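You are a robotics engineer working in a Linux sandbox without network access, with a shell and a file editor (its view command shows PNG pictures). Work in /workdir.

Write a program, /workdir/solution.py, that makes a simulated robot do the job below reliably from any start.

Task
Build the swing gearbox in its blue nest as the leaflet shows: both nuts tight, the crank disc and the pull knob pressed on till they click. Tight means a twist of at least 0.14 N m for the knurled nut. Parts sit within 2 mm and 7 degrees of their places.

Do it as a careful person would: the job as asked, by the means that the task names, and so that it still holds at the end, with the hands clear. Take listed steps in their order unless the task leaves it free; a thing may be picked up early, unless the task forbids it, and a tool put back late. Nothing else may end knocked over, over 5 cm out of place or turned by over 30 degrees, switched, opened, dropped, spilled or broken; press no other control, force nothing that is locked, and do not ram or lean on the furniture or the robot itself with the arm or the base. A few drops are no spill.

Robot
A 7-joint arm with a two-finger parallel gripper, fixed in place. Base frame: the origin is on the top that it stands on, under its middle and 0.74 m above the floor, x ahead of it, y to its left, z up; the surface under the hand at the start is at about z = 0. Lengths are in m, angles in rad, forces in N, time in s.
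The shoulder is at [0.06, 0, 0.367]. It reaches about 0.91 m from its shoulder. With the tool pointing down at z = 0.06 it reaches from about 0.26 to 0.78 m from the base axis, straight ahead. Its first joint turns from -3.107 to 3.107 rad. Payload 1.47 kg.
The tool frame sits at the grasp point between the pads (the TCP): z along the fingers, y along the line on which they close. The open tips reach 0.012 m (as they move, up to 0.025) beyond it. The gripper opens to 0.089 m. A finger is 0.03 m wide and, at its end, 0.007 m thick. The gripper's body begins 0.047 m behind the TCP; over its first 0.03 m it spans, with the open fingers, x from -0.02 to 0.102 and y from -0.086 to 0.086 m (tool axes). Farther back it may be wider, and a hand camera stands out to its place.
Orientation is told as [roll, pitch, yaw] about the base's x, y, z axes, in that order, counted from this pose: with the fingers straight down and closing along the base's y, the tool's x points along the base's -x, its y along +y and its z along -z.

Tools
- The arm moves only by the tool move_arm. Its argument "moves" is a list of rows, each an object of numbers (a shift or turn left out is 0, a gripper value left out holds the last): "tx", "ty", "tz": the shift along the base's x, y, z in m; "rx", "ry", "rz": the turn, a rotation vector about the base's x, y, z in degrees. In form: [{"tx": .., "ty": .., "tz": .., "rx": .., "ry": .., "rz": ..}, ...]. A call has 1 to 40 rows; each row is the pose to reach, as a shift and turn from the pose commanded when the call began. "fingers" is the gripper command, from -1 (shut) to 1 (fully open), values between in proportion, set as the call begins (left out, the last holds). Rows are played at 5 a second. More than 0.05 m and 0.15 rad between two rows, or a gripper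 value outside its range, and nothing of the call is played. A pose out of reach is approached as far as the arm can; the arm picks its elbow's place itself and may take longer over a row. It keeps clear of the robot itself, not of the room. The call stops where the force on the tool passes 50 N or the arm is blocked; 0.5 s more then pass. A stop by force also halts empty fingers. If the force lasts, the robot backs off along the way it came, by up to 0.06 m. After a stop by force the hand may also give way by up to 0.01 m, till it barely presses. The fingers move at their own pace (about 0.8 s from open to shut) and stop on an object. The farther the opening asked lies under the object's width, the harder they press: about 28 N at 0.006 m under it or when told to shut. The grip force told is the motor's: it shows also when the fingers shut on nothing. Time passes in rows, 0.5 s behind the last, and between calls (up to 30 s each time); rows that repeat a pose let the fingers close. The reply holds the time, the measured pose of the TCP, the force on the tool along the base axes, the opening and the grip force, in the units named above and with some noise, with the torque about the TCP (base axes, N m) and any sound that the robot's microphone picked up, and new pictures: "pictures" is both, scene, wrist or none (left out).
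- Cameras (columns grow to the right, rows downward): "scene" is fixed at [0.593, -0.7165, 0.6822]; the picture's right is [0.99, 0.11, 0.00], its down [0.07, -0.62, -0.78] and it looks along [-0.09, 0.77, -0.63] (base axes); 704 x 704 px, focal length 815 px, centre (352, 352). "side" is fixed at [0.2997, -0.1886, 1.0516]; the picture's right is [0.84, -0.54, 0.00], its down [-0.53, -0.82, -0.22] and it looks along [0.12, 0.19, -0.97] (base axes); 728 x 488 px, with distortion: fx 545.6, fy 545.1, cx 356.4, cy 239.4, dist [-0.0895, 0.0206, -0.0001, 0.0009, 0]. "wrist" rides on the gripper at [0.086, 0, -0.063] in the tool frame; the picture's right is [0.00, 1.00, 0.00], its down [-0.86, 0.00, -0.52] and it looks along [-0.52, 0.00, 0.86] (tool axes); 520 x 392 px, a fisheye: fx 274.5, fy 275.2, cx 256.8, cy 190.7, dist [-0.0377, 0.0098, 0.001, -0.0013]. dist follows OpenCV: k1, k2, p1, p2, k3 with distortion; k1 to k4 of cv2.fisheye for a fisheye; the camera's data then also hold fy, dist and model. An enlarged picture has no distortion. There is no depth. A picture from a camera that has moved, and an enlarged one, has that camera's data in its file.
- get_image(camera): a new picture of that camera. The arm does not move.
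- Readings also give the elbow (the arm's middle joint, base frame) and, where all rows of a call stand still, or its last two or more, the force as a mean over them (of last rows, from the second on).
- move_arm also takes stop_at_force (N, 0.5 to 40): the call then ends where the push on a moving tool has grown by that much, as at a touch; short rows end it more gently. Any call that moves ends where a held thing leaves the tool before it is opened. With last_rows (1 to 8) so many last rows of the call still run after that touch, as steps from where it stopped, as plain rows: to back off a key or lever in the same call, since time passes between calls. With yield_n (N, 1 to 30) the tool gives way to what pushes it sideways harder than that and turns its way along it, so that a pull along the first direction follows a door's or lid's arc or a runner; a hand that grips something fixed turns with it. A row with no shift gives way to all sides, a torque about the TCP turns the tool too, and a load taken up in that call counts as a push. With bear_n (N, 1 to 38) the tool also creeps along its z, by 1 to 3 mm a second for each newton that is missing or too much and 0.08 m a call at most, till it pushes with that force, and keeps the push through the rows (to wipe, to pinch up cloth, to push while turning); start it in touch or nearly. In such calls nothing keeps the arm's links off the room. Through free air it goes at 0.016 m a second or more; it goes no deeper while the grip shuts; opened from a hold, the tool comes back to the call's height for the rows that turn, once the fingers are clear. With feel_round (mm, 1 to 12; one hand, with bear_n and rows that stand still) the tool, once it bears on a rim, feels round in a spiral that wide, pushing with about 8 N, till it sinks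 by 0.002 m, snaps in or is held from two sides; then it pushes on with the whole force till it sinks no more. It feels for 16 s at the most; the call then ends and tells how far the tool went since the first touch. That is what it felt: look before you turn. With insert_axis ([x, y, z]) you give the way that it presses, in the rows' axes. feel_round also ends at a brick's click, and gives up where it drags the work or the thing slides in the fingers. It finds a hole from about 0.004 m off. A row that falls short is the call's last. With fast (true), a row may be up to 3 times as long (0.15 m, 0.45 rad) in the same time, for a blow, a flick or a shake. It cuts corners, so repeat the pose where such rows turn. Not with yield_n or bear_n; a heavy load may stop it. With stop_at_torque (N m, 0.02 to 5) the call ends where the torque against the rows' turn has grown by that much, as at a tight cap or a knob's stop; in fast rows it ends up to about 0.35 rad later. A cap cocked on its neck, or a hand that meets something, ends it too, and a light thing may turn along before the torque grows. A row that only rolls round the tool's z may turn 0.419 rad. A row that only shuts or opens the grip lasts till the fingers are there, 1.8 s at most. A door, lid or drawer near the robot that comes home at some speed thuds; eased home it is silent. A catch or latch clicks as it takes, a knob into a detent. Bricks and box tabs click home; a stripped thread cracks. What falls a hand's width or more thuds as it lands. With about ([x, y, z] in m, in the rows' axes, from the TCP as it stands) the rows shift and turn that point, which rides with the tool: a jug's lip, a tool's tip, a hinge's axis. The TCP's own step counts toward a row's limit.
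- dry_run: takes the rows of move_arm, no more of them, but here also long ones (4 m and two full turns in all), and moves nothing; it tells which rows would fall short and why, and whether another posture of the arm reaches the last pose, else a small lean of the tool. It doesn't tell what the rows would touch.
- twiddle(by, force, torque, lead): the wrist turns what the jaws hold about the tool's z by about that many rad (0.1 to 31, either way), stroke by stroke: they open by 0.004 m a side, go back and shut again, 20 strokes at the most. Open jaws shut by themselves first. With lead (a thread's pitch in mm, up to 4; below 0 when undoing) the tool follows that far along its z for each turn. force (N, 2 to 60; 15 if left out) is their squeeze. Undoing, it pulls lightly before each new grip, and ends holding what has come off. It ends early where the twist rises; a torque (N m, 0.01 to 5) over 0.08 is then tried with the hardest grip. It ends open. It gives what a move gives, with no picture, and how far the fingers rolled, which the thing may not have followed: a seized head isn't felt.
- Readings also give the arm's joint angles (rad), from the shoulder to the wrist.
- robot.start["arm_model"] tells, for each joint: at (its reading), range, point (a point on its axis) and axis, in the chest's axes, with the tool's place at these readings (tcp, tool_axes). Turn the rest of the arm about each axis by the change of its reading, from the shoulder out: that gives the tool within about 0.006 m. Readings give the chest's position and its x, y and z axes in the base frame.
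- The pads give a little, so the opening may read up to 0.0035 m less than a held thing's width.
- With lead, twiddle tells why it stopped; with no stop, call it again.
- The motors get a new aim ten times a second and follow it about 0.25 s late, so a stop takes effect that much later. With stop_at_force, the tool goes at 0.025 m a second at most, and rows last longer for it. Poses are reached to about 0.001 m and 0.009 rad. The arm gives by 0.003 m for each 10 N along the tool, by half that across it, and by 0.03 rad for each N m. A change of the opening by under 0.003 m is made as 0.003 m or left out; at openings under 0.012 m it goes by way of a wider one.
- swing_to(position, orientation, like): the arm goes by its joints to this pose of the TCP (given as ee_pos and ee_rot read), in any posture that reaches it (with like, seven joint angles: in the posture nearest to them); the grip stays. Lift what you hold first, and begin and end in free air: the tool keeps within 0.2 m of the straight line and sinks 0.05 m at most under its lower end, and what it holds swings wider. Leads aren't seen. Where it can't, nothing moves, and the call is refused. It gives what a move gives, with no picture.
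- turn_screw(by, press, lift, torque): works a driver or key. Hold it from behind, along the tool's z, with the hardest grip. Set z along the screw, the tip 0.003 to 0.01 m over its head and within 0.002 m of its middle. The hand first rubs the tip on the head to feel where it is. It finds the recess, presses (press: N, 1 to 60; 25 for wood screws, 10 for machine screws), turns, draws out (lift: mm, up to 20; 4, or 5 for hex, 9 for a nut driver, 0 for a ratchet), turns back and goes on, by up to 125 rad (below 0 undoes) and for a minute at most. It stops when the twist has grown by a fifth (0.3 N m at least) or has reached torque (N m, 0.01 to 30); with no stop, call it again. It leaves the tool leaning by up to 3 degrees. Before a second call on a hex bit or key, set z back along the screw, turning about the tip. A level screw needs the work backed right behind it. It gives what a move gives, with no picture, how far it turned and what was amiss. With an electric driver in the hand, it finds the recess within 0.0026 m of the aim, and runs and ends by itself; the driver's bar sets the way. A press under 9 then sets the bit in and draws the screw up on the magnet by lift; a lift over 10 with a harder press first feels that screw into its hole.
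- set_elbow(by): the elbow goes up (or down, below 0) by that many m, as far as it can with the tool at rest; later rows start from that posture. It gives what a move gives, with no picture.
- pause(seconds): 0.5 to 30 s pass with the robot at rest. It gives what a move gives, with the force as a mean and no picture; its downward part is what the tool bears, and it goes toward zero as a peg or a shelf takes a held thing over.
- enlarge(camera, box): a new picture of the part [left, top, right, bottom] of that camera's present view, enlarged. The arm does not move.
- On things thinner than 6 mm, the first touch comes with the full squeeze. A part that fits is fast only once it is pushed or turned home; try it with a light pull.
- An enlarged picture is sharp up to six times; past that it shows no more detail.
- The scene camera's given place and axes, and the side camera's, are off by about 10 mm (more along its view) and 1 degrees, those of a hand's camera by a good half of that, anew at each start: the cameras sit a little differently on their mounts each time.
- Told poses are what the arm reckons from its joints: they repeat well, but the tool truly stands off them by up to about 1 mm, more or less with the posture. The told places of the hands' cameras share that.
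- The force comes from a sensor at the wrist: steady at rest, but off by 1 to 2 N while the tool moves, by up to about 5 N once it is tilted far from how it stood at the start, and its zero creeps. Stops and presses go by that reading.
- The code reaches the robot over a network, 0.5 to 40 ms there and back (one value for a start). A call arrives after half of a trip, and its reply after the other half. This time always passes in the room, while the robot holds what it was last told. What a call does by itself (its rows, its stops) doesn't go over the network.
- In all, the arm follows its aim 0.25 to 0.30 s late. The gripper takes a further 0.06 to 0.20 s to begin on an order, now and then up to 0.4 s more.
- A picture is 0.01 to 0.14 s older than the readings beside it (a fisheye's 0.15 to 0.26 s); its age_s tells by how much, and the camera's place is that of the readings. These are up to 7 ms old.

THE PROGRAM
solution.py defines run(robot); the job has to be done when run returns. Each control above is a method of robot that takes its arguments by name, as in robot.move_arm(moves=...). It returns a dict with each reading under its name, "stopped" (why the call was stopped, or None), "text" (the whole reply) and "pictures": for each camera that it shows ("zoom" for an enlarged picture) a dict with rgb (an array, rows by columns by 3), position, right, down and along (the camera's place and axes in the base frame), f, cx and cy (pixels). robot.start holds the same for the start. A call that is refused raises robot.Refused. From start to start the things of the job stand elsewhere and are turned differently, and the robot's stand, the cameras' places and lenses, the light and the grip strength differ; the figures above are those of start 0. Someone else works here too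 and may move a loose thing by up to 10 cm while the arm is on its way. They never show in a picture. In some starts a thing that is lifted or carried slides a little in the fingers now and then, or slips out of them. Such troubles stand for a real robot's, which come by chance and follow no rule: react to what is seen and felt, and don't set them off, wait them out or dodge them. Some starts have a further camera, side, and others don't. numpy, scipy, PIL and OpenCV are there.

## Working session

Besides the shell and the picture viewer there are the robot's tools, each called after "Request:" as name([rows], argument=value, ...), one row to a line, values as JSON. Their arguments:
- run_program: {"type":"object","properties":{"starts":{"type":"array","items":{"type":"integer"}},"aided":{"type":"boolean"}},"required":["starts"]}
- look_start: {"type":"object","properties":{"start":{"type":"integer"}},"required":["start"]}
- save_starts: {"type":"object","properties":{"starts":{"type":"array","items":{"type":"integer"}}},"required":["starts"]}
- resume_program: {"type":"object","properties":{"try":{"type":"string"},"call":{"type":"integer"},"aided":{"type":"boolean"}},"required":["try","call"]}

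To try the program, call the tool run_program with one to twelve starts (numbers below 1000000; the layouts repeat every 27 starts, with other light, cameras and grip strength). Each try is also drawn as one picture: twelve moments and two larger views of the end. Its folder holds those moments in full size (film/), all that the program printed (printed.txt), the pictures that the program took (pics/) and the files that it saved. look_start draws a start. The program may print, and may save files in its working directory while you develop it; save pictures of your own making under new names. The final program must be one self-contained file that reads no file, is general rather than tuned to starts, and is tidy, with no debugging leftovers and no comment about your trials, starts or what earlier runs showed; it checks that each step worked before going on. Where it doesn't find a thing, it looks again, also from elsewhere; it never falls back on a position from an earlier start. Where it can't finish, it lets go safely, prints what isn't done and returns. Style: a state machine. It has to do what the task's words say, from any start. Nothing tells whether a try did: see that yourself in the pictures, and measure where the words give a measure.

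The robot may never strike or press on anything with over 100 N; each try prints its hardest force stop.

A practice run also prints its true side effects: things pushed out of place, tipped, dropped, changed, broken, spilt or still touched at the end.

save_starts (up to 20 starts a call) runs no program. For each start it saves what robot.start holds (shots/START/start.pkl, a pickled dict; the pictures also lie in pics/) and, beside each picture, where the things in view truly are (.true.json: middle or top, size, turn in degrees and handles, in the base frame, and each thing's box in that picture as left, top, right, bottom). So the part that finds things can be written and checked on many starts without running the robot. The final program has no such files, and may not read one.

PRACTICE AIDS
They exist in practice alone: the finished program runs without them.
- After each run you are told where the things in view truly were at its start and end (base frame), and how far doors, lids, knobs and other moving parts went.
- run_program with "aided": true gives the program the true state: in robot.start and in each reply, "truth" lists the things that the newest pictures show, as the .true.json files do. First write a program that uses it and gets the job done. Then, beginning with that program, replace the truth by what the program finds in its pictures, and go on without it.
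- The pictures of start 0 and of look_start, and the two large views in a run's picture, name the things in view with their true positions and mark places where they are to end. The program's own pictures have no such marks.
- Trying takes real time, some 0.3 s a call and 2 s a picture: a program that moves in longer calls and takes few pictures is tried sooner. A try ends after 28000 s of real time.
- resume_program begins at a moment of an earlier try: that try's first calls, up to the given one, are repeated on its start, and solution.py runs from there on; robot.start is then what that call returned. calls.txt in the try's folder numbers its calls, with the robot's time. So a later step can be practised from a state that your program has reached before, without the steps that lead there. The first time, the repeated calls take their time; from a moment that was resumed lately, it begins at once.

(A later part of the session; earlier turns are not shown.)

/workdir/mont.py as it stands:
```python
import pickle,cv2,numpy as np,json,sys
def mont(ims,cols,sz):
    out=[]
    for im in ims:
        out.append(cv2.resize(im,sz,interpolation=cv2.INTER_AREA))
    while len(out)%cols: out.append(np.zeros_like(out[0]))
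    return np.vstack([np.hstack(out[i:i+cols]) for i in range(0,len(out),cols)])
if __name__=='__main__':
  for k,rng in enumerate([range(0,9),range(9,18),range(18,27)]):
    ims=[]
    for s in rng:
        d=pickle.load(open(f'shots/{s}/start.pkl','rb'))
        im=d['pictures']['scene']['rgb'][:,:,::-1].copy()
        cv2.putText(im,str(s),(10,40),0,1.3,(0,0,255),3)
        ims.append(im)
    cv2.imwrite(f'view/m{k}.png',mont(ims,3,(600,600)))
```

```bash
cd /workdir && cat src/h_job.py
```

```text
# ---------------------------------------------------------------- the job

class Job:
    """The state machine. Each state is a method that gives the next state, or raises Trouble."""

    PATIENCE = 20                               # so many troubles are borne in one step

    def __init__(self, robot):
        self.robot = robot
        self.arm = Arm(robot)
        self.eyes = Eyes(robot, self.arm)
        self.bench = self.planner = None
        self.steps = list(STEPS)                # what is still to be done
        self.troubles = 0
        self.overview = []                      # the first wide views of the bench
        self.leads, self.dismissed = [], []     # places to look at for the part, and those that were in vain
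        self.emptied = []                       # places that parts have been taken from
        self.tried = []                         # grips that have failed in this step
        self.lookouts = []                      # points to take wide views of when the leads run out
        self.place, self.views = None, []       # where the part was last seen, and the views of it
        self.approaches = 0                     # how often the hand has been brought near it since
        self.part = self.grip = self.way = self.goal = self.centred = None
        self.height = self.misturn = 0.0        # how high above its seat the part was last seen, and how far turned
        self.placed = False                     # whether the part has been left at its seat
        self.fastened = False                   # whether the twist on a nut has risen

    @property
    def step(self):
        return self.steps[0]

    @property
    def kind(self):
        return self.step.kind

    def run(self):
        state, endings = self.start, {self.give_up: self.lower, self.lower: self.finish, self.finish: None}
        while state:
            debug('STATE', state.__name__)
            try:
                state = state()
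            except (Trouble, self.robot.Refused, ValueError) as trouble:
                print(f'{state.__name__}: {trouble}')
                debug('TROUBLE', trouble)
                self.troubles += 1
                state = endings.get(state, self.unless_hopeless(self.recover))
        if self.steps:
            print('Not done:', ', '.join(step.kind.name for step in self.steps))
        else:
            print('The gearbox is built.')

    def unless_hopeless(self, state):
        return state if self.troubles < self.PATIENCE else self.give_up

    # -- getting to know the bench

    def start(self):
        arm = self.arm
        arm.line(shifted(arm.aimed, Z * max(0.0, arm.floor + 0.03 - arm.tool[2, 3])), opening=FULL_OPENING)
        self.place = find_nest(self.eyes.first.values())
        return self.search_nest if self.place is None else self.survey

    def search_nest(self):
        """Looks for the nest from high over the middle of the mat, each time from another side."""
        scene = self.eyes.first['scene']
        mat = scene.ground(np.argwhere(scene.mask('mat'))[::50, ::-1])
        self.eyes.go_and_see(np.median(mat, 0), 0.42, (10, 20), apply(SPINS[self.troubles * 10 % 36], X))
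        self.place = find_nest([self.eyes.picture(camera) for camera in self.eyes.first])
        if self.place is None:
            raise Trouble('the nest was not seen')
        return self.survey

    def survey(self):
        """Measures the nest and its plate, the leaflet behind them, and how the hand's camera sits."""
        arm, eyes, nest = self.arm, self.eyes, self.place
        wide, close = [], []
        for side in sorted((nest[:3, 1], -nest[:3, 1]), key=lambda side: side @ arm.tool[:3, 0]):
            eyes.go_and_see(nest[:3, 3], 0.39, (10, 20), side)
            wide.append(eyes.picture())
            nest = find_nest(wide[-1:])
            if nest is None:
                raise Trouble('the nest was not where it had seemed to be')
            close.append(eyes.close_up(nest[:3, 3], 0.115))
        eyes.trim_by_fingers([eyes.lens, *wide])
        eyes.retrim(eyes.trim, close)
        nudges = np.array([pose(apply(spin, 5 * MM * X)) for spin in SPINS[::9]])
        nest = fit_best(NEST, nest @ nudges, close, (3 * MM, 3 * MM, MM), (0, 0, 2 * DEG))[0].pose
        self.fence_off(wide, nest)

        eyes.go_and_see(apply(nest, PLATE_TOP * MM * Z), 0.18, (30,))
        close.append(eyes.close_up(apply(nest, PLATE_TOP * MM * Z), 0.1))
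        eyes.trim_by_fingers([eyes.lens, *wide, close[-1]])
        eyes.retrim(eyes.trim, close)
        nest = eyes.trim_by_nest(close, [fit_best(NEST, nest @ nudges, [view], np.array([4, 4, 3]) * MM,
                                                  np.array([0.6, 0.6, 2]) * DEG)[0].pose for view in close])
        eyes.retrim(eyes.trim, wide)
        plate, support = fit_best(PLATE, nest @ SPINS[::18], close, np.array([0.7, 0.7, 0.2]) * MM, (0, 0, 0.6 * DEG),
                                  [Body(NEST, nest)])
        if support < 0.42:
            raise Trouble('the plate was not seen in the nest')
        nest = min(nest @ SPINS[::18], key=lambda T: twist_between(T, plate.pose))
        debug('survey', round(support, 2), nest[:3, 3], yaw_of(nest) / DEG, apply(inverse(nest), plate.pose[:3, 3]) / MM, eyes.trim[:3, 3] / MM)
        self.fence_off(wide, nest)
        self.bench = Bench(nest, plate.pose, arm.furniture)
        self.planner, self.overview = Planner(arm, self.bench), wide
        for view in wide:
            self.bench.note(view)
        return self.begin_step

    def fence_off(self, views, nest):
        """Finds the leaflet, on either long side of the nest; from then on the hand may go low."""
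        for spin in SPINS[::18]:
            leaflet = find_leaflet(views, nest @ spin)
            if leaflet is not None:
                self.arm.furniture = [Body(LEAFLET.shape, leaflet @ LEAFLET.pose), Body(LEAFLET_BACK, leaflet),
                                      Body(WALLS, nest @ spin)]
                self.arm.work, self.arm.floor = [Body(WORKSPACE, shifted(nest, 0.05 * Z))], Arm.CLUTTER
                return
        raise Trouble('the leaflet was not seen')

    def keep_above(self, part):
        """From now on, free air over the gearbox begins above this part."""
        space = self.arm.work[0].pose
        self.arm.work = [Body(WORKSPACE, shifted(space, Z * max(0.0, part.points[:, 2].max() - space[2, 3])))]

    # -- finding a part

    def begin_step(self):
        if not self.steps:
            return self.finish
        debug('STEP', self.kind.name)
        self.troubles, self.tried, self.placed, self.fastened = 0, [], False, False
        plate = self.bench.assembly()[0]
        leads = [lead for lead in self.bench.leads(self.kind, self.overview, 0.45)
                 if plate.distance(lead[:3, 3]) > 3 * MM and apart(lead, self.emptied)]
        return self.seek(leads[:1], (leads + [self.bench.plate])[0][:3, 3])

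    def seek(self, leads, near):
        """Sets out the search: these leads, then wide views of a point, of the nest and of all round it."""
        nest = self.bench.nest.pose
        ring = [apply(nest, (x, y, 0)) for x, y in [(0.3, 0.05), (0.3, -0.2), (0, -0.25), (-0.3, -0.2), (-0.3, 0.05)]]
        self.leads, self.dismissed = leads, []
        self.lookouts = [(near * [1, 1, 0], None), (nest[:3, 3], nest[:3, 1]), (nest[:3, 3], -nest[:3, 1]),
                         *[(point, None) for point in ring]]
        return self.find

    def look_round(self):
        """Takes the next wide view, for new leads; the more has gone wrong, the fainter they may be."""
        if not self.lookouts:
            self.troubles += 3
            raise Trouble(f'the {self.kind.name} was not found')
        point, facing = self.lookouts.pop(0)
        if self.eyes.try_to_see(point, 0.33, (10, 20), facing):
            close, wide = self.eyes.close_up(point, 0.11), self.eyes.picture()
            self.bench.note(wide)
            for view in (close, wide):
                leads = self.bench.leads(self.kind, [view], 0.45 if self.troubles < 4 else 0.3)
                self.leads += [lead for lead in leads if apart(lead, self.dismissed + self.leads)][:2]
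        return self.find

    def find(self):
        """Looks closely at the next lead; from three sides if the part may have fallen against something."""
        if not self.leads:
            return self.look_round
        kind, lead = self.kind, self.leads.pop(0)
        self.dismissed.append(lead)
        centre = apply(lead, kind.face * MM * Z)
        cramped = min(body.distance(centre) for body in self.bench.fixtures()) < kind.shape.radius
        sides = SPINS[::12, :3, 0] if self.troubles > (0 if cramped else 2) else [None]
        self.views = [self.eyes.close_up(centre, 0.055 + 0.6 * kind.shape.radius)
                      for side in sides if self.eyes.try_to_see(centre, 0.19, (5, 12), side)]
        places = self.bench.leads(kind, self.views[:1], 0.3)[:3] if self.views else []
        for self.place in sorted(places, key=lambda place: gap_between(place, lead)):
            self.part, self.approaches = self.bench.identify(kind, self.place, self.views, self.troubles > 0), 0
            if self.part is not None:
                self.bench.note(self.views[0], self.part)
                self.arm.floor = max(Arm.CLUTTER, self.part.points[:, 2].max() + 3 * MM)
                return self.approach
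        return self.find

    # -- taking it

    def approach(self):
        """Brings the open hand near the part, and measures the part again from there."""
        arm, kind = self.arm, self.kind
        pickings = (self.planner.pickings(self.step, self.part, self.tried, [self.bench])
                    or self.planner.pickings(self.step, self.part, self.tried, []))
        for self.grip, self.way in pickings[:20]:
            arm.open_to(self.grip.width + Planner.SLACK)
            if arm.travel(self.way.before, self.way.q):
                break
        else:
            raise Trouble(f'there is no way to take the {kind.name}')
        debug('grip', self.grip.width, round(self.grip.pitch / DEG), round(self.grip.cost, 2), round(self.way.cost, 2), self.way.q)
        self.views.append(self.eyes.close_up(self.part.middle, kind.shape.radius + 0.015))
        self.part = self.bench.identify(kind, self.place, self.views, self.troubles > 0)
        if self.part is None:
            raise Trouble(f'the {kind.name} is no longer where it was')
        self.goal = min(self.part.pose @ kind.symmetry @ self.grip.tool, key=lambda T: twist_between(T, self.way.goal))
        moved = gap_between(self.goal, self.way.goal) > 3.5 * MM or twist_between(self.goal, self.way.goal) > 6 * DEG
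        self.approaches += 1
        return self.approach if moved and self.approaches < 3 else self.grasp

    def grasp(self):
        """Goes down round the part, pinches it and lifts it."""
        arm, width = self.arm, self.grip.width
        goal = shifted(self.goal, Z * max(0.0, 0.7 * MM - room([self.goal], width, [], 0.0)[0]))
        self.tried.append(self.grip)
        arm.line(shifted(goal, self.way.before[:3, 3] - self.way.goal[:3, 3]))
        arm.feel_to(goal, 1.5 * MM)
        if gap_between(arm.tool, goal) > 2.5 * MM:
            raise Trouble(f'the fingers did not get down round the {self.kind.name}')
        if not arm.pinch(width):
            raise Trouble(f'the fingers did not close on the {self.kind.name}')
        held = inverse(arm.tool) @ self.part.pose
        arm.load = Body(self.kind.shape, shifted(held, -Y * apply(held, self.grip.middle)[1]))
        self.emptied.append(self.place)
        arm.rise()
        arm.clicked = False
        self.tried.pop()
        return self.carry

    def carry(self):
        """Brings the part over its seat, or goes on to put it down for a better grip."""
        self.check_hold()
        self.way = self.arm.take(self.seatings())
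        return self.set_down if self.way is None else self.aim

    def check_hold(self):
        if self.arm.dropped():
            raise Trouble(f'the {self.kind.name} slipped out of the fingers')

    def seatings(self):
        ways = self.planner.seatings(self.step, inverse(self.arm.load.pose), self.grip.width)
        return [way for way in ways if way.index == 0 or not self.kind.keyed]

    def measure_load(self):
        """Measures how the part lies in the fingers, where it may have slid up or down; gives it where it now is."""
        arm = self.arm
        self.check_hold()
        expected = Body(arm.load.shape, arm.tool @ arm.load.pose)
        view = self.eyes.close_up(expected.middle, expected.shape.radius + 0.01)
        self.check_hold()
        expected = Body(arm.load.shape, arm.tool @ arm.load.pose)
        closing = arm.tool[:3, 1]
        level = unit(np.cross(closing, Z))
        axes = np.column_stack([level, closing, np.cross(level, closing)])
        stayed = (0.6, 0.3, 0.8), (0.15, 0.8, 1), 0
        slid = (0.4 if self.kind.shiny else 2, 0.3, 4), (0.15, 7, 1), 0.1
        trials = [(*fit_body(expected, [view], np.array(shift) * MM, np.array(turn) * DEG, axes=axes), handicap)
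                  for shift, turn, handicap in (stayed, slid)]
        held = by_pin(max(trials, key=lambda trial: trial[1] - trial[2])[0], view)
        debug('held', [(round(t[1], 2), np.round(apply(inverse(arm.tool), t[0].middle) / MM - arm.load.middle / MM, 1), np.round(arm.tool[:3, :3].T @ turn_between(expected.pose, t[0].pose) / DEG, 1)) for t in trials])
        arm.load = Body(held.shape, inverse(arm.tool) @ held.pose)
        return held

    def set_down(self):
        """Puts the part down on a free spot, to take it anew."""
        self.troubles += 1
        self.put_down()
        return self.unless_hopeless(self.seek([self.place], self.place[:3, 3]))

    def put_down(self):
        arm = self.arm
        self.measure_load()
        way = arm.take(self.planner.set_downs(self.kind, arm.load, self.grip.width))
        if way is None:
            raise Trouble(f'there is no free spot for the {self.kind.name}')
        self.check_hold()
        arm.feel_to(shifted(way.goal, 6 * MM * Z), 0.0)
        arm.feel_to(shifted(way.goal, -4 * MM * Z), 6 * MM, 2 * MM)
        self.place = flat(*apply(arm.tool, arm.load.middle)[:2])
        self.let_go(-arm.tool[:3, 2])

    def let_go(self, direction=Z):
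        self.arm.release()
        self.arm.rise(direction)

    # -- seating it

    def landing(self):
        """Where the part comes to rest before it is fastened."""
        return shifted(self.bench.plate @ self.step.seat, self.step.landing * MM * Z)

    def sight(self, blocker):
        centre = apply(self.bench.plate, 0.025 * Z)
        view = self.eyes.close_up(centre, 0.085)
        return view, *self.bench.sight(view, [blocker])

    def aim(self):
        """Measures the held part and its seat with the one camera, and lines them up."""
        arm = self.arm
        held = self.measure_load()
        ways = [way for way in self.seatings() if twist_between(way.goal, arm.tool) < 22 * DEG
                and abs(way.q[4] - arm.q[4]) < 1]
        if not ways:
            raise Trouble(f'the {self.kind.name} lies askew in the fingers')
        self.way = min(ways, key=lambda way: way.cost + 0.05 * twist_between(way.goal, arm.tool) / DEG)
        on_plate = inverse(self.bench.plate) @ self.way.goal
        _, plate, nest = self.sight(held)
        self.goal, self.centred = plate @ on_plate, nest @ on_plate
        arm.line(arm.cleared([self.goal], Z, arm.opening, arm.load)[0])
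        return self.insert

    def insert(self):
        """Lowers the part till it bears; if that is too early, it feels round for the way in."""
        arm, step, goal = self.arm, self.step, self.goal
        self.check_hold()
        entry = shifted(goal, (step.entry - step.landing + 2.5) * MM * Z)
        if gap_between(arm.aimed, entry) > 6 * MM and arm.feel_to(entry, 0.0):
            raise Trouble(f'the {self.kind.name} met something above its place')
        if step.centring and not arm.feel_to(shifted(goal, 5 * MM * Z), 0.0, 2 * MM, (3.5, 10)):
            goal = self.centred
            arm.line(shifted(goal, 5 * MM * Z), stop_at_force=10)
        arm.feel_to(shifted(goal, -4 * MM * Z), 5 * MM, 2 * MM, (3.5, 10))
        if not self.is_down(goal):
            arm.stay(3, bear_n=8, feel_round=3, insert_axis=[0, 0, -1])
            if not self.is_down(goal):
                raise Trouble(f'the {self.kind.name} did not go into its place')
        self.keep_above(Body(self.kind.shape, self.landing()))
        if step.fastening == 'screw':
            return self.tighten
        self.placed = True
        self.let_go()
        return self.check

    def is_down(self, goal):
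        """Whether the held part is as low as it is with the tool at the goal; it may have slid in the fingers."""
        self.check_hold()
        debug('height', round((self.arm.tool[2, 3] - goal[2, 3]) / MM, 1), np.round((self.arm.tool[:2, 3] - goal[:2, 3]) / MM, 1))
        return (self.arm.tool[2, 3] - goal[2, 3] < self.step.slack * MM
                or self.measure_load().pose[2, 3] - self.landing()[2, 3] < (self.step.slack - 0.5) * MM)

    def tighten(self):
        """Runs the nut down its stud till the twist has risen.

        The arm creeps as it rolls to and fro, so it often starts afresh; near its own body, after each stroke.
        """
        arm, square, rolled = self.arm, self.arm.tool, 0.0
        turn = Planner.STROKE if np.linalg.norm((square[:3, 3] - SHOULDER)[:2]) < 0.22 else 4 * Planner.STROKE
        travel = np.clip((square @ arm.load.pose)[2, 3] - self.landing()[2, 3], -self.step.landing * MM, 0.0)
        travel += self.step.landing * MM
        arm.load, self.placed = None, True
        while True:
            reply = arm.read(self.robot.twiddle(by=turn, force=15, torque=TORQUE, lead=THREAD_PITCH))
            self.fastened, rolled = 'torque' in str(reply['stopped']), rolled + turn
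            arm.open_to(self.grip.width + 8 * MM)
            arm.rise()
            if reply['stopped'] or rolled > 20 * np.pi or not arm.travel(self.way.before, self.way.q):
                return self.check
            arm.feel_to(shifted(square, -Z * min(travel, rolled / (2 * np.pi) * THREAD_PITCH * MM)), 1.5 * MM)

    def regrip(self):
        """Takes hold of a part in its place: a nut that is not tight, or the disc if its pin points amiss."""
        arm, width = self.arm, self.grip.width
        self.troubles += 2
        arm.open_to(width + 8 * MM)
        self.way = arm.take(self.planner.seatings(self.step, self.grip.tool, width))
        if self.way is None or not self.sits():
            return self.check
        goal = shifted(self.way.goal, self.part.pose[:3, 3] - self.landing()[:3, 3])
        arm.feel_to(goal, 1.5 * MM)
        if gap_between(arm.tool, goal) > 2 * MM or not arm.pinch(width):
            self.let_go()
            return self.check
        arm.load = Body(self.kind.shape, inverse(goal) @ self.part.pose)
        return self.tighten if self.step.fastening == 'screw' else self.true_up

    def true_up(self):
        """Turns the held disc, gently, till its pin points as on the leaflet."""
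        self.arm.line(turned(self.arm.aimed, -self.misturn * Z, self.part.middle), stop_at_torque=0.15)
        self.let_go()
        return self.check

    def press(self):
        """Presses the cap on from above, ever harder till it clicks. The fingers straddle a crank pin."""
        arm, kind = self.arm, self.kind
        opening, spins = (11 * MM, SPINS[::18]) if kind.keyed else (0.0, SPINS)
        height = kind.shape.pieces[kind.shape.pieces[:, 4] > 5 * MM, 7].max()
        arm.open_to(opening)
        arm.rise()
        way = arm.take(self.planner.pressings(self.part, height, opening, spins))
        if way is None:
            raise Trouble(f'there is no way to press on the {kind.name}')
        arm.feel_to(shifted(way.goal, -4 * MM * Z), 6 * MM, 2 * MM)
        for force in (12, 24, 38, 38):
            if not arm.clicked:
                arm.stay(10, bear_n=force, insert_axis=[0, 0, -1])
        arm.line(shifted(way.before, 8 * MM * Z))       # the arm has given under the push
        arm.rise()
        arm.open_to(self.grip.width + 8 * MM)
        self.troubles = 0 if arm.clicked else self.troubles + 5
        return self.check

    def sits(self):
        """Whether the part is seen in its place."""
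        step, kind, bench = self.step, self.kind, self.bench
        try:
            view, plate, _ = self.sight(Body(kind.shape, bench.plate @ step.seat))
        except Trouble:
            return False
        seat = plate @ step.seat
        part, support = fit_body(Body(kind.shape, seat), [view], np.array([0.4, 0.4, 2]) * MM, [1.5 * DEG] * 3,
                                 bench.assembly(plate))
        self.part = by_pin(part, view)
        off = self.part.pose[:3, 3] - seat[:3, 3]
        tilt = angle_between(self.part.pose[:3, 2], seat[:3, 2])
        likeness = likeness_of(self.part, view, bench.resemblance(view, kind))
        debug('check', round(support, 2), round(likeness, 2), np.round(off / MM, 1), round(tilt / DEG, 1), self.fastened)
        self.height, self.misturn = off[2], yaw_of(inverse(seat) @ self.part.pose)
        debug('misturn', round(self.misturn / DEG, 1))
        return (support > max(0.35, 0.9 - likeness) and np.linalg.norm(off[:2]) < 2 * MM and tilt < 6.5 * DEG
                and self.height < (step.landing + min(step.slack - 0.4, 2.5)) * MM)

    def sits_seen_from(self, side):
        self.arm.open_to(0.06)
        return self.eyes.try_to_see(self.landing()[:3, 3], 0.12 + self.arm.floor, (30, 38), side) and self.sits()

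    def check(self):
        """Looks whether the part sits in its place; in doubt, also from other sides."""
        step, kind, bench = self.step, self.kind, self.bench
        if not (self.sits() or any(self.sits_seen_from(bench.plate[:3, :3] @ side) for side in (Y, X, -X))):
            self.placed = False
            raise Trouble(f'the {kind.name} does not sit in its place')
        self.arm.floor = Arm.CLUTTER
        self.keep_above(self.part)
        if step.fastening == 'press' and not self.arm.clicked:
            return self.unless_hopeless(self.press)
        if step.fastening == 'screw' and not (self.fastened and self.height < 1.5 * MM):
            return self.unless_hopeless(self.regrip)
        if kind is DISC_KIND and abs(self.misturn) > 3.5 * DEG + 0.5 * DEG * self.troubles:
            return self.unless_hopeless(self.regrip)
        bench.built.append(Body(kind.shape, step.seat))
        self.steps.pop(0)
        return self.begin_step

    # -- ending, well or badly

    def recover(self):
        """Gets the hand into free air, and goes on with what it holds or looks for the part again."""
        arm = self.arm
        if not arm.travelled:
            arm.unfold()
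        arm.travelled = False
        if self.bench is None:
            return self.search_nest
        if arm.holds():
            arm.rise()
            return self.carry if self.troubles % 3 else self.set_down
        near = apply(arm.tool, fingertip(arm.opening) * Z)
        if arm.load is not None and np.linalg.norm((arm.tool @ arm.load.pose - self.landing())[:2, 3]) < 0.01:
            self.placed = True
        arm.floor = Arm.HEAP
        self.let_go()
        return self.check if self.placed else self.seek([], near)

    def give_up(self):
        """Puts whatever is held down on a free spot."""
        if self.arm.holds():
            self.arm.rise()
            self.put_down()
        return self.finish

    def lower(self):
        """Lowers whatever is held just where it is, till it bears on something."""
        if self.arm.holds():
            self.arm.feel_to(shifted(self.arm.aimed, -Z * self.arm.aimed[2, 3]), np.inf)
        return self.finish

    def finish(self):
        """Takes the hand away."""
        self.let_go()
        self.arm.line(shifted(self.arm.aimed, 0.06 * Z))
        self.arm.open_to(FULL_OPENING)


def run(robot):
    Job(robot).run()
```

```bash
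cd /workdir && cat src/b_models.py; ls runs/031_start414; cat runs/031_start414/printed.txt | head -30
```

```text
# ---------------------------------------------------------------- the things

# The plate's frame: origin on the bench under its middle, x along it away from the worm.
PINS = {'white': (-26, 0), 'idler': (0, 0), 'crank': (26, 0)}
STUDS = [(-9, -21.5), (47, 19)]
CRADLE_X, PLATE_TOP, PIN_TOP, STUD_TOP, COVER_TOP = -44.8, 14, 29.2, 47, 39

NEST = Shape(piece(0, 7.6, size=(171.4, 85.7)), piece(7.6, 15.95, size=(140.4, 82.5)),
             piece(8, 15.95, size=(118.5, 60.4), hole=True))
PLATE = Shape(piece(8, PLATE_TOP, 5.8, size=(115.6, 57.5)),
              *[p for at in PINS.values() for p in (piece(PLATE_TOP, PIN_TOP - 1, 2, at=at),
                                                    piece(PIN_TOP - 1, PIN_TOP, 2, top=1, at=at))],
              *[p for at in STUDS for p in (piece(PLATE_TOP, STUD_TOP - 1, 2.45, at=at),
                                            piece(STUD_TOP - 1, STUD_TOP, 2.45, top=1.45, at=at))],
              *[piece(PLATE_TOP, 25.4, size=(12.8, 4), at=(CRADLE_X, y)) for y in (-14.8, 14.8)],
              *[piece(25.4, 32.4, size=(3, 4), at=(CRADLE_X + x, y)) for x in (-4.9, 4.9) for y in (-14.8, 14.8)])
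RACK_POSTS = Shape(*[piece(6, 24, size=(12.8, 4), at=(-170, -60 + y)) for y in (-14.8, 14.8)])
RACKS = Shape(piece(0, 6, size=(180, 52), at=(-220, 50)), piece(0, 6, size=(48, 52), at=(-170, -60)),
              *[piece(6, 21, 2, at=(-220 + x, 50)) for x in (-57, 0, 57)], *RACK_POSTS.pieces)
WORKSPACE = Shape(piece(-80, 0, size=(124, 66)))
THREAD_PITCH = 0.8
TORQUE = 0.19                                   # N m, with a margin over the 0.14 that makes a nut tight
# The leaflet's frame: origin in the middle of its foot, y towards its back, where the bench ends.
LEAFLET = Body(Shape(piece(-2, 0, size=(420, 297), at=(0, 148.5))), pose(turn=X * 63.2 * DEG))
LEAFLET_BACK = Shape(piece(0, 4, size=(420, 193), at=(0, 96.5)), piece(0, 200, size=(300, 80), at=(0, 150)))
WALLS = Shape(piece(0, 1500, size=(200, 1600), at=(-700, 0)), piece(0, 1500, size=(1800, 200), at=(0, 500)))
ROBOT = [Body(Shape(piece(55, 100, size=(274, 344), at=(0, 50)), piece(0, 60, 100)), pose()),
         Body(Shape(piece(100, 112, 63, at=(60, 0)), piece(100, 430, 50, at=(60, 0))), pose()),
         Body(Shape(piece(100, 1200, 30, at=(-105, 168))), pose())]


def mouth(r):
    """The rim of the bore in a part's underside."""
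    return piece(0.2, 0.3, r)


WORM = Shape(piece(-21, -11, 2.4), piece(11, 21, 2.4), piece(-12.2, 12.2, 4.2, crisp=False))
CRANK = Shape(piece(0.2, 4.7, 18.9), piece(4.7, 17.8, 5.95), piece(17.8, 25.4, 4.5), piece(25.4, 33.2, 3),
              piece(33.2, 34, 3, top=2.3), mouth(2.3))
IDLER = Shape(piece(0.2, 7, 6.6), piece(7, 9.9, 17.95), piece(9.9, 19, 5.85), piece(15, 19, 2.1, hole=True),
              mouth(2.3))
WHITE = Shape(piece(0.2, 11.5, 8.25), piece(11.5, 18, 14.05), piece(18, 25.5, 4.5), piece(25.5, 35.3, 3),
              piece(35.3, 36.1, 3, top=2.3), mouth(2.3))
COVER = Shape(piece(0, 25, 6.2, size=(116, 58)), piece(25, 26.4, size=(12, 24), at=(-47, 0)),
              *[piece(22.5, 25, 4.9, at=PINS[name], hole=True) for name in ('white', 'crank')],
              *[piece(22.5, 25, 2.8, at=at, hole=True) for at in STUDS])
LABEL = Body(Shape(COVER.pieces[1]), pose(PLATE_TOP * MM * Z))      # the cover's red label, in the plate's frame
ON_LABEL = np.array([(-47, y, 26.4) for y in (-8, 0, 8)]) * MM      # points on it, in the cover's frame
NUT = Shape(piece(0.1, 3.3, 5.5), piece(3.3, 12, 8.35), piece(0, 12, 2.8, hole=True))
KNOB = Shape(piece(0.2, 8.8, 6), piece(8.8, 11, 7.5, top=9.5, crisp=False), piece(11, 18, 9.5),
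             piece(18, 20, 9.5, top=7.5), mouth(3.3))
DISC = Shape(piece(0.2, 9.5, 12.5), piece(9.5, 11, 12.5, top=11), piece(11, 18, 2, at=(7.5, 0), crisp=False),
             mouth(3.3))
CRANK_PIN = Shape(piece(17.4, 18, 2, top=1.5, at=(7.5, 0)))         # its top alone, as its flank mirrors the disc


def fingertip(opening):
    """How far the fingertips reach beyond the tool's origin."""
    return np.sqrt(0.055 ** 2 - (opening / 2 - 0.009) ** 2) - 0.0299


def fingers_shape(opening):
    """The ends of the fingers, exactly enough to measure by, in the tool's frame."""
    half, tip = opening / 2 / MM, fingertip(opening) / MM - 1.2
    return Shape(*[piece(tip - length, tip, size=(29.1, thick), at=(0, side * (half + out)))
                   for side in (-1, 1) for length, thick, out in [(15, 4.8, 5.2), (40, 2.8, 1.4)]])


def hand_shape(opening):
    """The parts of the hand that can hide things from its camera, in the tool's frame."""
    half, tip = opening / 2 / MM, fingertip(opening) / MM
    pieces = [piece(-110, -47, size=(42, 104))]
    for side in (-1, 1):
        pieces += [piece(tip - 17, tip - 1, size=(32, 7), at=(0, side * (half + 3.5))),
                   piece(tip - 50, tip - 17, size=(32, 13), at=(0, side * (half + 6.5))),
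                   piece(tip - 66, tip - 48, size=(38, 26), at=(0, side * (half + 15))),
                   piece(tip - 95, tip - 64, size=(38, 42), at=(0, side * (half + 22)))]
    return Shape(*pieces)


def hand_balls(opening):
    """Balls (x, y, z, radius) that cover the hand, in the tool's frame."""
    half, tip = opening / 2 / MM, fingertip(opening) / MM
    balls = [(x, side * (half + out), tip, 0) for x in (-14.5, 14.5) for side in (-1, 1) for out in (0, 7)]
    for back, out, radius, xs in [(3.5, 3.5, 3.5, (-12, -8, -4, 0, 4, 8, 12)), (10, 3.5, 3.5, (-12.5, -6, 0, 6, 12.5)),
                                  (22, 6, 6, (-11, -4, 4, 11)), (34, 6, 6, (-11, 0, 11)), (46, 7, 7, (-10, 10)),
                                  (58, 15, 13, (-7, 7)), (74, 37 - 0.21 * half, 14, (-6, 6))]:
        balls += [(x, side * (half + out), tip - back, radius) for x in xs for side in (-1, 1)]
    balls += [(0, y, -69, 23) for y in (-28, 0, 28)] + [(0, y, -100, 37) for y in (-20, 20)]
    balls += [(0, 0, -140, 48), (0, 0, -175, 57), (0, 0, -215, 50), (87, 0, -66, 23), (60, 0, -95, 14),
              (-47, 0, -93, 26), (-47, 0, -122, 26)]
    return np.array(balls) * MM


def room(tools, opening, bodies, floor=-1.0, load=None):
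    """The least gap between the hand with its load, at each pose, and these bodies or a level floor."""
    tools, balls = np.asarray(tools), hand_balls(opening)
    if load is not None:
        points = load.points[::max(1, len(load.points) // 50)]
        balls = np.vstack([balls, np.c_[points, np.zeros(len(points))]])
    centres = balls[:, :3] @ tools[:, :3, :3].transpose(0, 2, 1) + tools[:, None, :3, 3]
    gaps = centres[..., 2] - floor
    for body in bodies:
        gaps = np.minimum(gaps, body.distance(centres))
    return (gaps - balls[:, 3]).min(1)


@dataclass
class Grip:
    """A way to hold a part. The point pinched and the tool's pose are in the part's frame."""
    width: float
    middle: np.ndarray
    tool: np.ndarray
    pitch: float
    cost: float


PITCHES = (0, 3, 8, 14, 22, 32, 45, 60, 75, 90, 105, 120, 135)
SLIDES = (0, 6, 11)                             # how far from the middle of the pads a part is pinched
CORNERS = (*SLIDES, 12.8)


def either_way(values):
    return sorted({sign * value for value in values for sign in (1, -1)})


def grips(shape, width, height, length, reach, cost=0.0, turn=(0, 0, 0), pitches=PITCHES, slides=SLIDES):
    """The grips that pinch a part along an upright line of this length, with the tips about reach past its middle."""
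    middle, tip = pose(height * MM * Z, turn), fingertip(width * MM)
    line = apply(middle, np.outer(np.linspace(-0.5, 0.5, 21) * length * MM, Z))
    wider = [Body(Shape(p), pose()) for p in shape.pieces if p[4] > (width / 2 + 0.5) * MM]
    found = []
    for pitch, slide, share in itertools.product(either_way(pitches), either_way(slides), (1, 0.55, 0.1)):
        tool = middle @ pose(turn=Y * pitch * DEG) @ DOWN @ pose((slide * MM, 0, share * reach * MM - tip))
        x, _, z = apply(inverse(tool), line).T
        covered = np.mean((np.abs(x) < 14 * MM) & (z < tip - 0.5 * MM))
        if covered > max(0.4, 3.2 / length) and room([tool], width * MM, wider)[0] > MM:
            found.append(Grip(width * MM, middle[:3, 3], tool, abs(pitch) * DEG,
                              cost + 4 * (1 - covered) + 0.5 * (1 - share) + 0.05 * abs(slide) + 0.03 * abs(pitch)))
    return found


SPINS = np.array([flat(0, 0, 0, a * DEG) for a in range(0, 360, 10)])


@dataclass
class Kind:
    """A kind of part. From above it shows its colour at the height face, over this outline (a diameter, or sides)."""
    name: str
    shape: Shape
    colour: str
    face: float
    outline: tuple
    grips: list
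    falls: tuple = ()                           # the tilts at which it can lie when it has fallen over
    symmetry: np.ndarray = field(default_factory=SPINS.copy)        # the turns that leave it the same to grip
    keyed: bool = False                         # whether only one of these turns is right in its seat
    rest: tuple = (0, 0, 0)                     # how it is turned when it lies as it should
    shiny: bool = False                         # whether highlights would pass for its edges

    def lying(self, place, tilt=0.0):
        """The part at rest on a level surface, with its middle over a place."""
        body = Body(self.shape, pose(turn=Y * tilt * DEG) @ pose(turn=self.rest))
        return Body(self.shape, place @ shifted(body.pose, -np.r_[body.middle[:2], body.points[:, 2].min()]))

    def tilt(self, T):
        """How far a pose is tilted from the way the part should lie."""
        return abs(angle_between(T[:3, 2], Z) - np.linalg.norm(self.rest))


WORM_KIND = Kind('steel worm', WORM, 'grey', 4, (42, 8),
                 grips(WORM, 42, 0, 5, 3, turn=X * 90 * DEG, pitches=(0,), slides=CORNERS)
                 + grips(WORM, 8.4, 0, 10, 3, pitches=(90, 80, 70, 60, 50), slides=CORNERS)
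                 + grips(WORM, 8.4, 6, 10, 3, cost=1, pitches=(90, 80, 70, 60, 50), slides=CORNERS),
                 symmetry=np.vstack([SPINS, SPINS @ pose(turn=X * np.pi)]), rest=Y * 90 * DEG, shiny=True)
CRANK_KIND = Kind('black crank gear', CRANK, 'black', 4, (38,),
                  grips(CRANK, 11.9, 11.4, 12, 4.9) + grips(CRANK, 38.6, 2.7, 4.6, 1.5, cost=3)
                  + grips(CRANK, 6, 29.5, 7, 2.4, cost=12), (90, 119))
IDLER_KIND = Kind('yellow idler gear', IDLER, 'yellow', 9, (36,),
                  grips(IDLER, 12, 14.7, 8, 3.4) + grips(IDLER, 36.7, 8.2, 3.5, 4, cost=3), (32, 90, 143, 180))
WHITE_KIND = Kind('white gear', WHITE, 'white', 16, (28,),
                  grips(WHITE, 9, 22, 7, 2.4) + grips(WHITE, 28.7, 14.7, 6.5, 4, cost=3)
                  + grips(WHITE, 6, 31.5, 7, 2.4, cost=12), (62, 90, 122))
COVER_KIND = Kind('cover', COVER, 'grey', 14, (122, 66), grips(COVER, 58, 17, 16, 8),
                  symmetry=SPINS[::18], keyed=True)
NUT_KIND = Kind('knurled nut', NUT, 'yellow', 8, (17,), grips(NUT, 16.7, 8, 8, 3.5), (49, 90, 180))
KNOB_KIND = Kind('pull knob', KNOB, 'blue', 15, (20,), grips(KNOB, 19, 14.5, 7, 4.5), (70, 90, 180))
DISC_KIND = Kind('crank disc', DISC, 'red', 7, (25,), grips(DISC, 25, 5.5, 8, 3.3), (90, -157), keyed=True)


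@dataclass
class Step:
    """One step of the leaflet. Heights are in mm above the part's seat."""
    kind: Kind
    seat: np.ndarray                            # its pose in the plate's frame
    entry: float                                # where it first meets what it goes on
    landing: float = 0.0                        # where it comes to rest before it is fastened
    fastening: str = ''
    slack: float = 3.0                          # how far above its landing it may stop and yet be in
    lean: float = 25.0                          # by how many degrees the hand may lean as it seats it
    centring: bool = False                      # whether it must draw the plate to the nest's middle to clear the rim


def seat_at(place, height, turn=(0, 0, 0)):
    return pose(np.r_[place, height] * MM, turn)


STEPS = [Step(WORM_KIND, seat_at((CRADLE_X, 0), 28.2, X * 90 * DEG), 8.5, lean=45),
         Step(CRANK_KIND, seat_at(PINS['crank'], PLATE_TOP), 15.5, slack=11),
         Step(IDLER_KIND, seat_at(PINS['idler'], PLATE_TOP), 15.5, slack=11),
         Step(WHITE_KIND, seat_at(PINS['white'], PLATE_TOP), 15.5, slack=11),
         Step(COVER_KIND, seat_at((0, 0), PLATE_TOP), 14, slack=1.7, centring=True),
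         *[Step(NUT_KIND, seat_at(stud, COVER_TOP), 8, 4.7, 'screw', slack=1.7, lean=5) for stud in STUDS],
         Step(KNOB_KIND, seat_at(PINS['white'], 42), 8.5, 1, 'press'),
         Step(DISC_KIND, seat_at(PINS['crank'], 40.2), 8.3, 1, 'press')]
cal.pkl
calls.txt
debug.txt
film
film.png
log.pkl
pics
printed.txt
solution.py
grasp: the fingers did not close on the steel worm
approach: there is no way to take the steel worm
approach: there is no way to take the steel worm
approach: there is no way to take the steel worm
approach: there is no way to take the steel worm
approach: there is no way to take the steel worm
approach: there is no way to take the steel worm
approach: there is no way to take the steel worm
approach: there is no way to take the steel worm
approach: there is no way to take the steel worm
approach: there is no way to take the steel worm
approach: there is no way to take the steel worm
approach: there is no way to take the steel worm
approach: there is no way to take the steel worm
approach: there is no way to take the steel worm
approach: there is no way to take the steel worm
approach: there is no way to take the steel worm
approach: there is no way to take the steel worm
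approach: there is no way to take the steel worm
approach: there is no way to take the steel worm
Not done: steel worm, black crank gear, yellow idler gear, white gear, cover, knurled nut, knurled nut, pull knob, crank disc
calls 297 clock 475.2 wall 558 cpu 91
```

View /workdir/runs/031_start414/film.png

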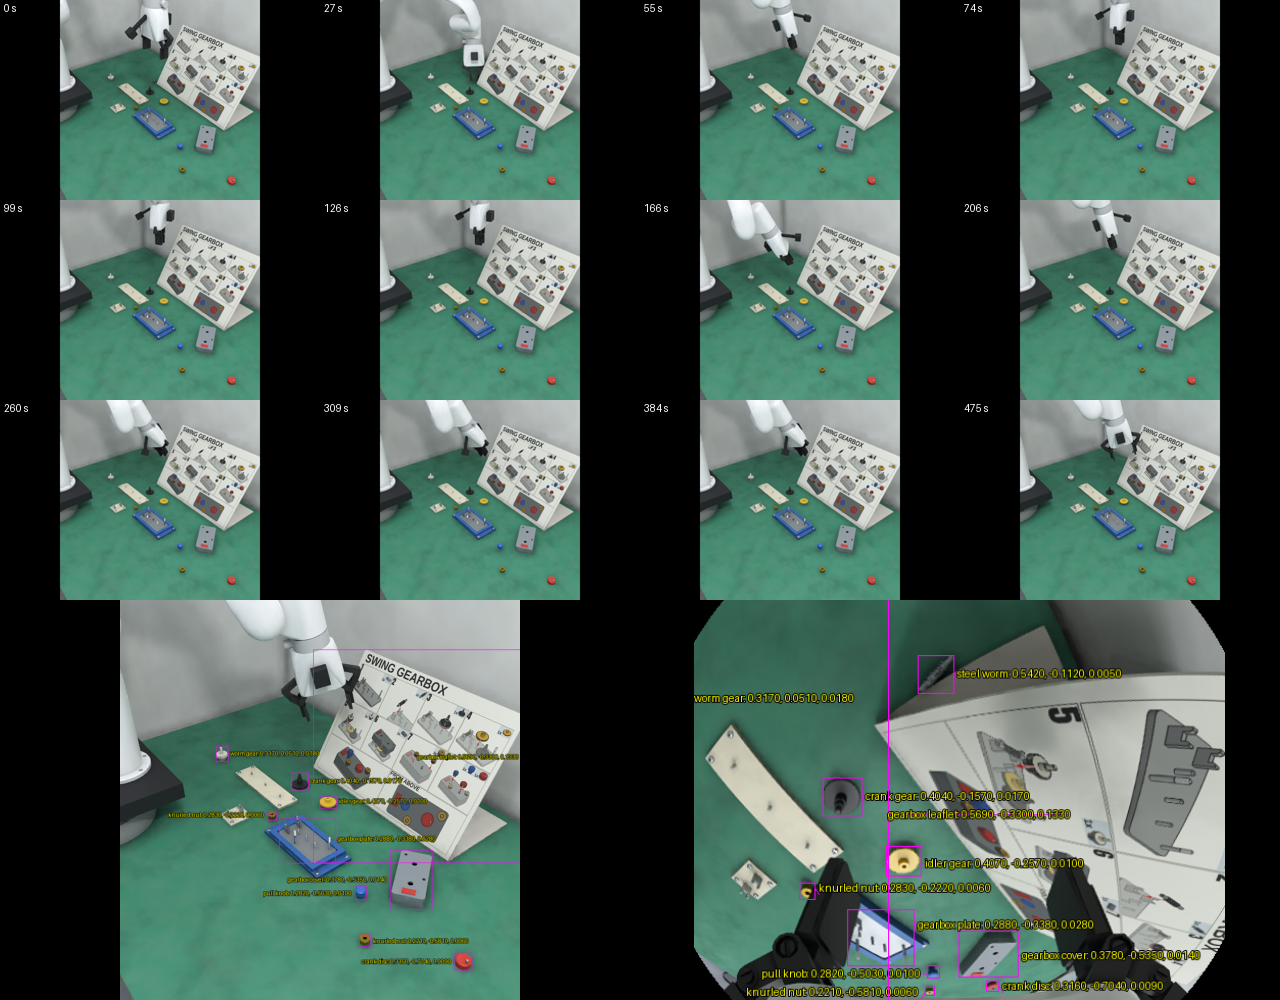

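```bash
cd /workdir && head -90 runs/031_start414/debug.txt | cut -c1-220; cat dev/t_366.py; cat dev/off.py | head -40
```

```text
STATE start
  #1 move_1 {'fingers': 1.0} t0.9 w1 c1 p[0.322, -0.3038, 0.3151] r[0. 0. 0.] F[0.2, 0.1, -0.2] o0.0888 g0.1   
STATE survey
  #2 swing  t1.8 w1 c1 p[0.3088, -0.3377, 0.3203] r[0. 0. 0.] F[0.1, 0.1, 0.1] o0.0888 g0.0    dq 0.04
  #4 get_image
  #5 enlarge
  #6 swing  t7.3 w6 c1 p[0.337, -0.3369, 0.3032] r[ 0.   -0.    3.14] F[0.0, 0.0, -0.2] o0.0888 g0.0    dq 0.15
  #8 get_image
  #9 enlarge
  #10 swing  t10.5 w11 c2 p[0.2933, -0.3388, 0.1067] r[0.   0.   2.44] F[0.2, -0.1, -0.1] o0.0888 g0.1    dq 0.03
  #12 enlarge
survey 0.68 [ 0.288 -0.337 -0.   ] -89.38257525545215 [-0.079 -0.044 -0.07 ] [-0.086 -2.357 -6.239]
STATE begin_step
STEP steel worm
STATE find
  #13 swing  t15.8 w18 c4 p[0.4155, -0.1131, 0.1303] r[ 0.    0.   -2.79] F[-0.2, 0.1, 0.1] o0.0888 g0.1    dq 0.01
  #15 enlarge
identify steel worm [[0.85, 0.87], [0.87, 0.86]] 2 0.85 0.87 [ 0.48  -0.09   0.003] 0
STATE approach
  #16 move_1 {'fingers': -0.609} t20.4 w24 c5 p[0.4152, -0.1116, 0.1299] r[ 0.    0.   -2.79] F[-0.1, -0.2, -0.4] o0.0172 g0.1 {'mean force': [-0.12, -0.01, -0.05]}  
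  #17 swing  t21.4 w25 c5 p[0.3957, -0.0762, 0.1162] r[ 0.   -0.16 -2.47] F[-0.2, -0.3, -0.2] o0.0172 g0.1    dq 0.06
  #18 swing  t22.7 w26 c5 p[0.4916, -0.0733, 0.073] r[-0.   -0.35 -2.14] F[0.4, -0.3, 0.1] o0.0172 g0.2    dq 0.01
grip 0.008400000000000001 70 5.4 12.62 [ 0.085  0.504 -0.146  2.19  -0.378  0.665 -0.723]
  #20 enlarge
identify steel worm [[0.69, 0.76], [0.69, 0.76]] 2 0.69 0.76 [ 0.48  -0.09   0.003] 0
STATE grasp
  #21 move_1  t24.7 w29 c6 p[0.4904, -0.0741, 0.0731] r[ 0.   -0.35 -2.14] F[0.0, -0.2, 0.0] o0.0172 g0.0   
  #22 move_10 {'stop_at_force': 3.5} t27.2 w31 c6 p[0.4826, -0.087, 0.03] r[ 0.   -0.35 -2.14] F[0.1, 0.1, -0.1] o0.0172 g0.1   
  #23 move_1 {'fingers': -0.991} t28.4 w32 c6 p[0.4827, -0.087, 0.03] r[ 0.   -0.35 -2.14] F[0.0, -0.1, 0.0] o0.0 g21.6 {'mean force': [-0.02, 0.04, -0.12]}  
TROUBLE the fingers did not close on the steel worm
STATE recover
  #24 move_1 {'fingers': -0.631} t29.6 w33 c6 p[0.4827, -0.087, 0.03] r[ 0.   -0.35 -2.14] F[-0.1, 0.1, 0.0] o0.016 g0.0 {'mean force': [-0.02, 0.1, -0.11]}  
  #25 move_8  t31.7 w35 c6 p[0.482, -0.0869, 0.1188] r[ 0.   -0.35 -2.14] F[0.2, -0.1, -0.6] o0.016 g0.0   
STATE find
STATE look_round
  #26 swing  t33.0 w37 c6 p[0.4981, -0.0765, 0.2466] r[ 0.   -0.   -2.44] F[0.4, 0.0, -0.2] o0.016 g0.1    dq 0.11
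  #28 enlarge
  #29 get_image
STATE find
  #30 swing  t36.7 w42 c7 p[0.4775, -0.1655, 0.1198] r[ 0.25  0.08 -2.09] F[0.1, 0.1, -0.3] o0.016 g0.1    dq 0.02
  #32 enlarge
identify steel worm [[0.59, 0.76], [0.61, 0.78]] 2 0.59 0.76 [ 0.542 -0.112  0.003] 0
STATE approach
TROUBLE there is no way to take the steel worm
STATE recover
STATE find
STATE look_round
  #33 swing  t41.0 w49 c8 p[0.47, -0.1443, 0.2475] r[ 0.   -0.   -1.04] F[0.0, -0.1, -0.4] o0.016 g0.0    dq 0.06
  #35 enlarge
  #36 get_image
STATE find
  #37 swing  t45.0 w54 c9 p[0.4768, -0.1654, 0.1199] r[ 0.25  0.07 -2.09] F[0.0, 0.0, -0.6] o0.016 g0.1    dq 0.03
  #39 enlarge
identify steel worm [[0.62, 0.76], [0.63, 0.76]] 2 0.62 0.76 [ 0.542 -0.112  0.003] 0
STATE approach
TROUBLE there is no way to take the steel worm
STATE recover
STATE find
STATE look_round
  #40 swing  t49.2 w60 c11 p[0.4691, -0.1448, 0.2471] r[ 0.   -0.   -1.05] F[-0.1, -0.1, -0.6] o0.016 g0.1    dq 0.06
  #42 enlarge
  #43 get_image
STATE find
  #44 swing  t55.0 w68 c12 p[0.4669, -0.092, 0.2096] r[-0.05  0.26  2.79] F[0.0, -0.2, -0.2] o0.016 g0.2    dq 0.05
  #45 swing  t58.5 w71 c12 p[0.5408, -0.0733, 0.142] r[-0.31 -0.43  0.42] F[0.2, 0.3, -0.9] o0.016 g0.0    dq 0.07
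  #47 enlarge
  #48 swing  t61.1 w75 c12 p[0.499, -0.0446, 0.1227] r[-0.68 -0.44  0.86] F[0.2, 0.2, -0.9] o0.016 g0.0    dq 0.04
  #50 enlarge
  #51 swing  t65.2 w79 c12 p[0.4437, -0.0931, 0.1364] r[-0.23  0.46  2.37] F[0.4, 0.3, -1.0] o0.016 g0.1    dq 0.11
  #52 swing  t68.1 w82 c12 p[0.4772, -0.1653, 0.1203] r[ 0.25  0.07 -2.08] F[-0.1, 0.3, -0.6] o0.016 g0.0    dq 0.03
  #54 enlarge
identify steel worm [[0.59, 0.76], [0.6, 0.76], [0.6, 0.76]] 7 0.59 0.76 [ 0.542 -0.112  0.004] 0
STATE approach
TROUBLE there is no way to take the steel worm
STATE recover
STATE find
STATE look_round
  #55 swing  t74.3 w91 c15 p[0.4691, -0.1444, 0.2473] r[ 0.    0.   -1.05] F[0.4, 0.2, -0.1] o0.016 g0.0    dq 0.06
  #57 enlarge
  #58 get_image
STATE find
  #59 swing  t80.0 w97 c17 p[0.4669, -0.0917, 0.2096] r[-0.05  0.26  2.79] F[0.4, 0.0, -0.5] o0.016 g0.0    dq 0.05
  #60 swing  t83.5 w100 c17 p[0.5409, -0.0729, 0.1426] r[-0.31 -0.43  0.42] F[0.5, 0.3, -0.6] o0.016 g0.1    dq 0.13
  #62 enlarge
  #63 swing  t86.2 w103 c17 p[0.4989, -0.045, 0.1233] r[-0.67 -0.44  0.85] F[0.6, 0.5, -0.8] o0.016 g0.0    dq 0.01
  #65 enlarge
  #66 swing  t90.2 w108 c17 p[0.4441, -0.0924, 0.1361] r[-0.23  0.46  2.37] F[0.3, 0.3, -0.7] o0.016 g0.2    dq 0.02
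  #67 swing  t93.1 w110 c17 p[0.4773, -0.166, 0.1202] r[ 0.25  0.08 -2.08] F[0.2, 0.0, -0.3] o0.016 g0.1    dq 0.06
  #69 enlarge
identify steel worm [[0.62, 0.77], [0.61, 0.76], [0.62, 0.77]] 7 0.62 0.77 [ 0.542 -0.112  0.004] 0
from dev.cache import *
import dev.off as O
for r,n,k in (('027_start366',3,WHITE_KIND),('027_start372',0,WORM_KIND)):
    p=R(r); j,V=setup2(p); b=j.bench; build_to(b,n)
    cs=sorted({c for s,d,c,l in events(p) if l.startswith('identify') and s=='find' and d==n})
    for c in cs[:2]:
        ids=[i for i in range(c+1) if j.L[i][0] in('enlarge','get_image')][-3 if c!=cs[0] else -1:]
        vs=[V(i) for i in ids if j.L[i][0]=='enlarge']
        part=b.identify(k,b.leads(k,vs[:1],0.3)[0],vs,len(vs)>1); b.note(vs[0],part); j.arm.floor=max(0.04,part.points[:,2].max()+0.003)
        t=time.time(); P=j.planner.pickings(STEPS[n],part,[],[b])
        print(r,c,part.middle,len(P),[(round(g.width,4),round(g.pitch/DEG),round(w.cost,1)) for g,w in P[:3]],round(time.time()-t,1))
print(b.distance(np.array([[0.377,0.109,0.01],[0.37,0.105,0.01]])))
g,w=P[0]; print(w.goal, room([w.goal],g.width,[b]))
tile([vs[0].rgb,b.layers(vs[0],COVER_KIND)*80,np.uint8(b.taken[200:350,120:270])*255],3,300)
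import pickle,time,glob,sys,json
sys.path.insert(0,'/workdir')
for f in sorted(glob.glob('/workdir/src/[a-z]_*.py')): exec(compile(open(f).read(),f,'exec'))
from mont import mont
np.set_printoptions(precision=2,suppress=True,linewidth=170)
def load(run): return pickle.load(open(glob.glob(f'/workdir/runs/{run}*')[0]+'/log.pkl','rb'))
def draw(view,bodies,blockers=(),k=2,txt=None,im=None,col=(255,0,255)):
    if im is None: im=cv2.resize(view.rgb[:,:,::-1],None,fx=k,fy=k,interpolation=cv2.INTER_CUBIC)
    for b in bodies:
        T=inverse(view.eye)@b.pose
        e=Edges(view,b,list(bodies)+list(blockers),[T,T])
        for p in e.pixels: cv2.circle(im,tuple(np.int32((p+0.5)*k*16-8)),int(k*10),col,-1,cv2.LINE_AA,4)
    if txt: cv2.putText(im,txt,(5,14*k),0,0.45*k,(0,0,255),2)
    return im
def tool_of(r): return pose(r[0])@frame(*r[1].T,(0,0,0))
class Refused(Exception): pass
class Replay:
    """gives logged replies in order"""
    Refused=Refused
    def __init__(s,L,i=0): s.L=L; s.i=i; s.start=L[0][2]
    def __getattr__(s,name):
        def call(**kw):
            s.i+=1
            if s.i>=len(s.L): raise StopIteration
            n,k,r=s.L[s.i]
            assert n==name,(s.i,n,name)
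            if 'refused' in r: raise Refused(r['refused'])
            return r
        return call
def runs(pre): return sorted(glob.glob(f'/workdir/runs/{pre}*/'),key=lambda p:(p.split('_start')[0],int(p.split('_start')[1][:-1])))
def loadp(p): return pickle.load(open(p+'log.pkl','rb'))
def pics(L): return [(i,n,next(iter(r['pictures'].values()))) for i,(n,k,r) in enumerate(L) if n in('get_image','enlarge') and 'pictures' in r]
def views(L,eyes):
    V=[]
    for i,(n,k,r) in enumerate(L):
        if 'ee_pos' in r: eyes.arm.read(r)
        if n in('get_image','enlarge') and 'pictures' in r:
            cam=k['camera']; c=next(iter(r['pictures'].values()))
            v=eyes.on_hand(View(c,eyes.lens.mat)) if cam=='wrist' else View(c,eyes.first[cam].mat)
            v.i=i; v.tag=k.get('tag'); v.truth=r.get('truth'); V.append(v)
```

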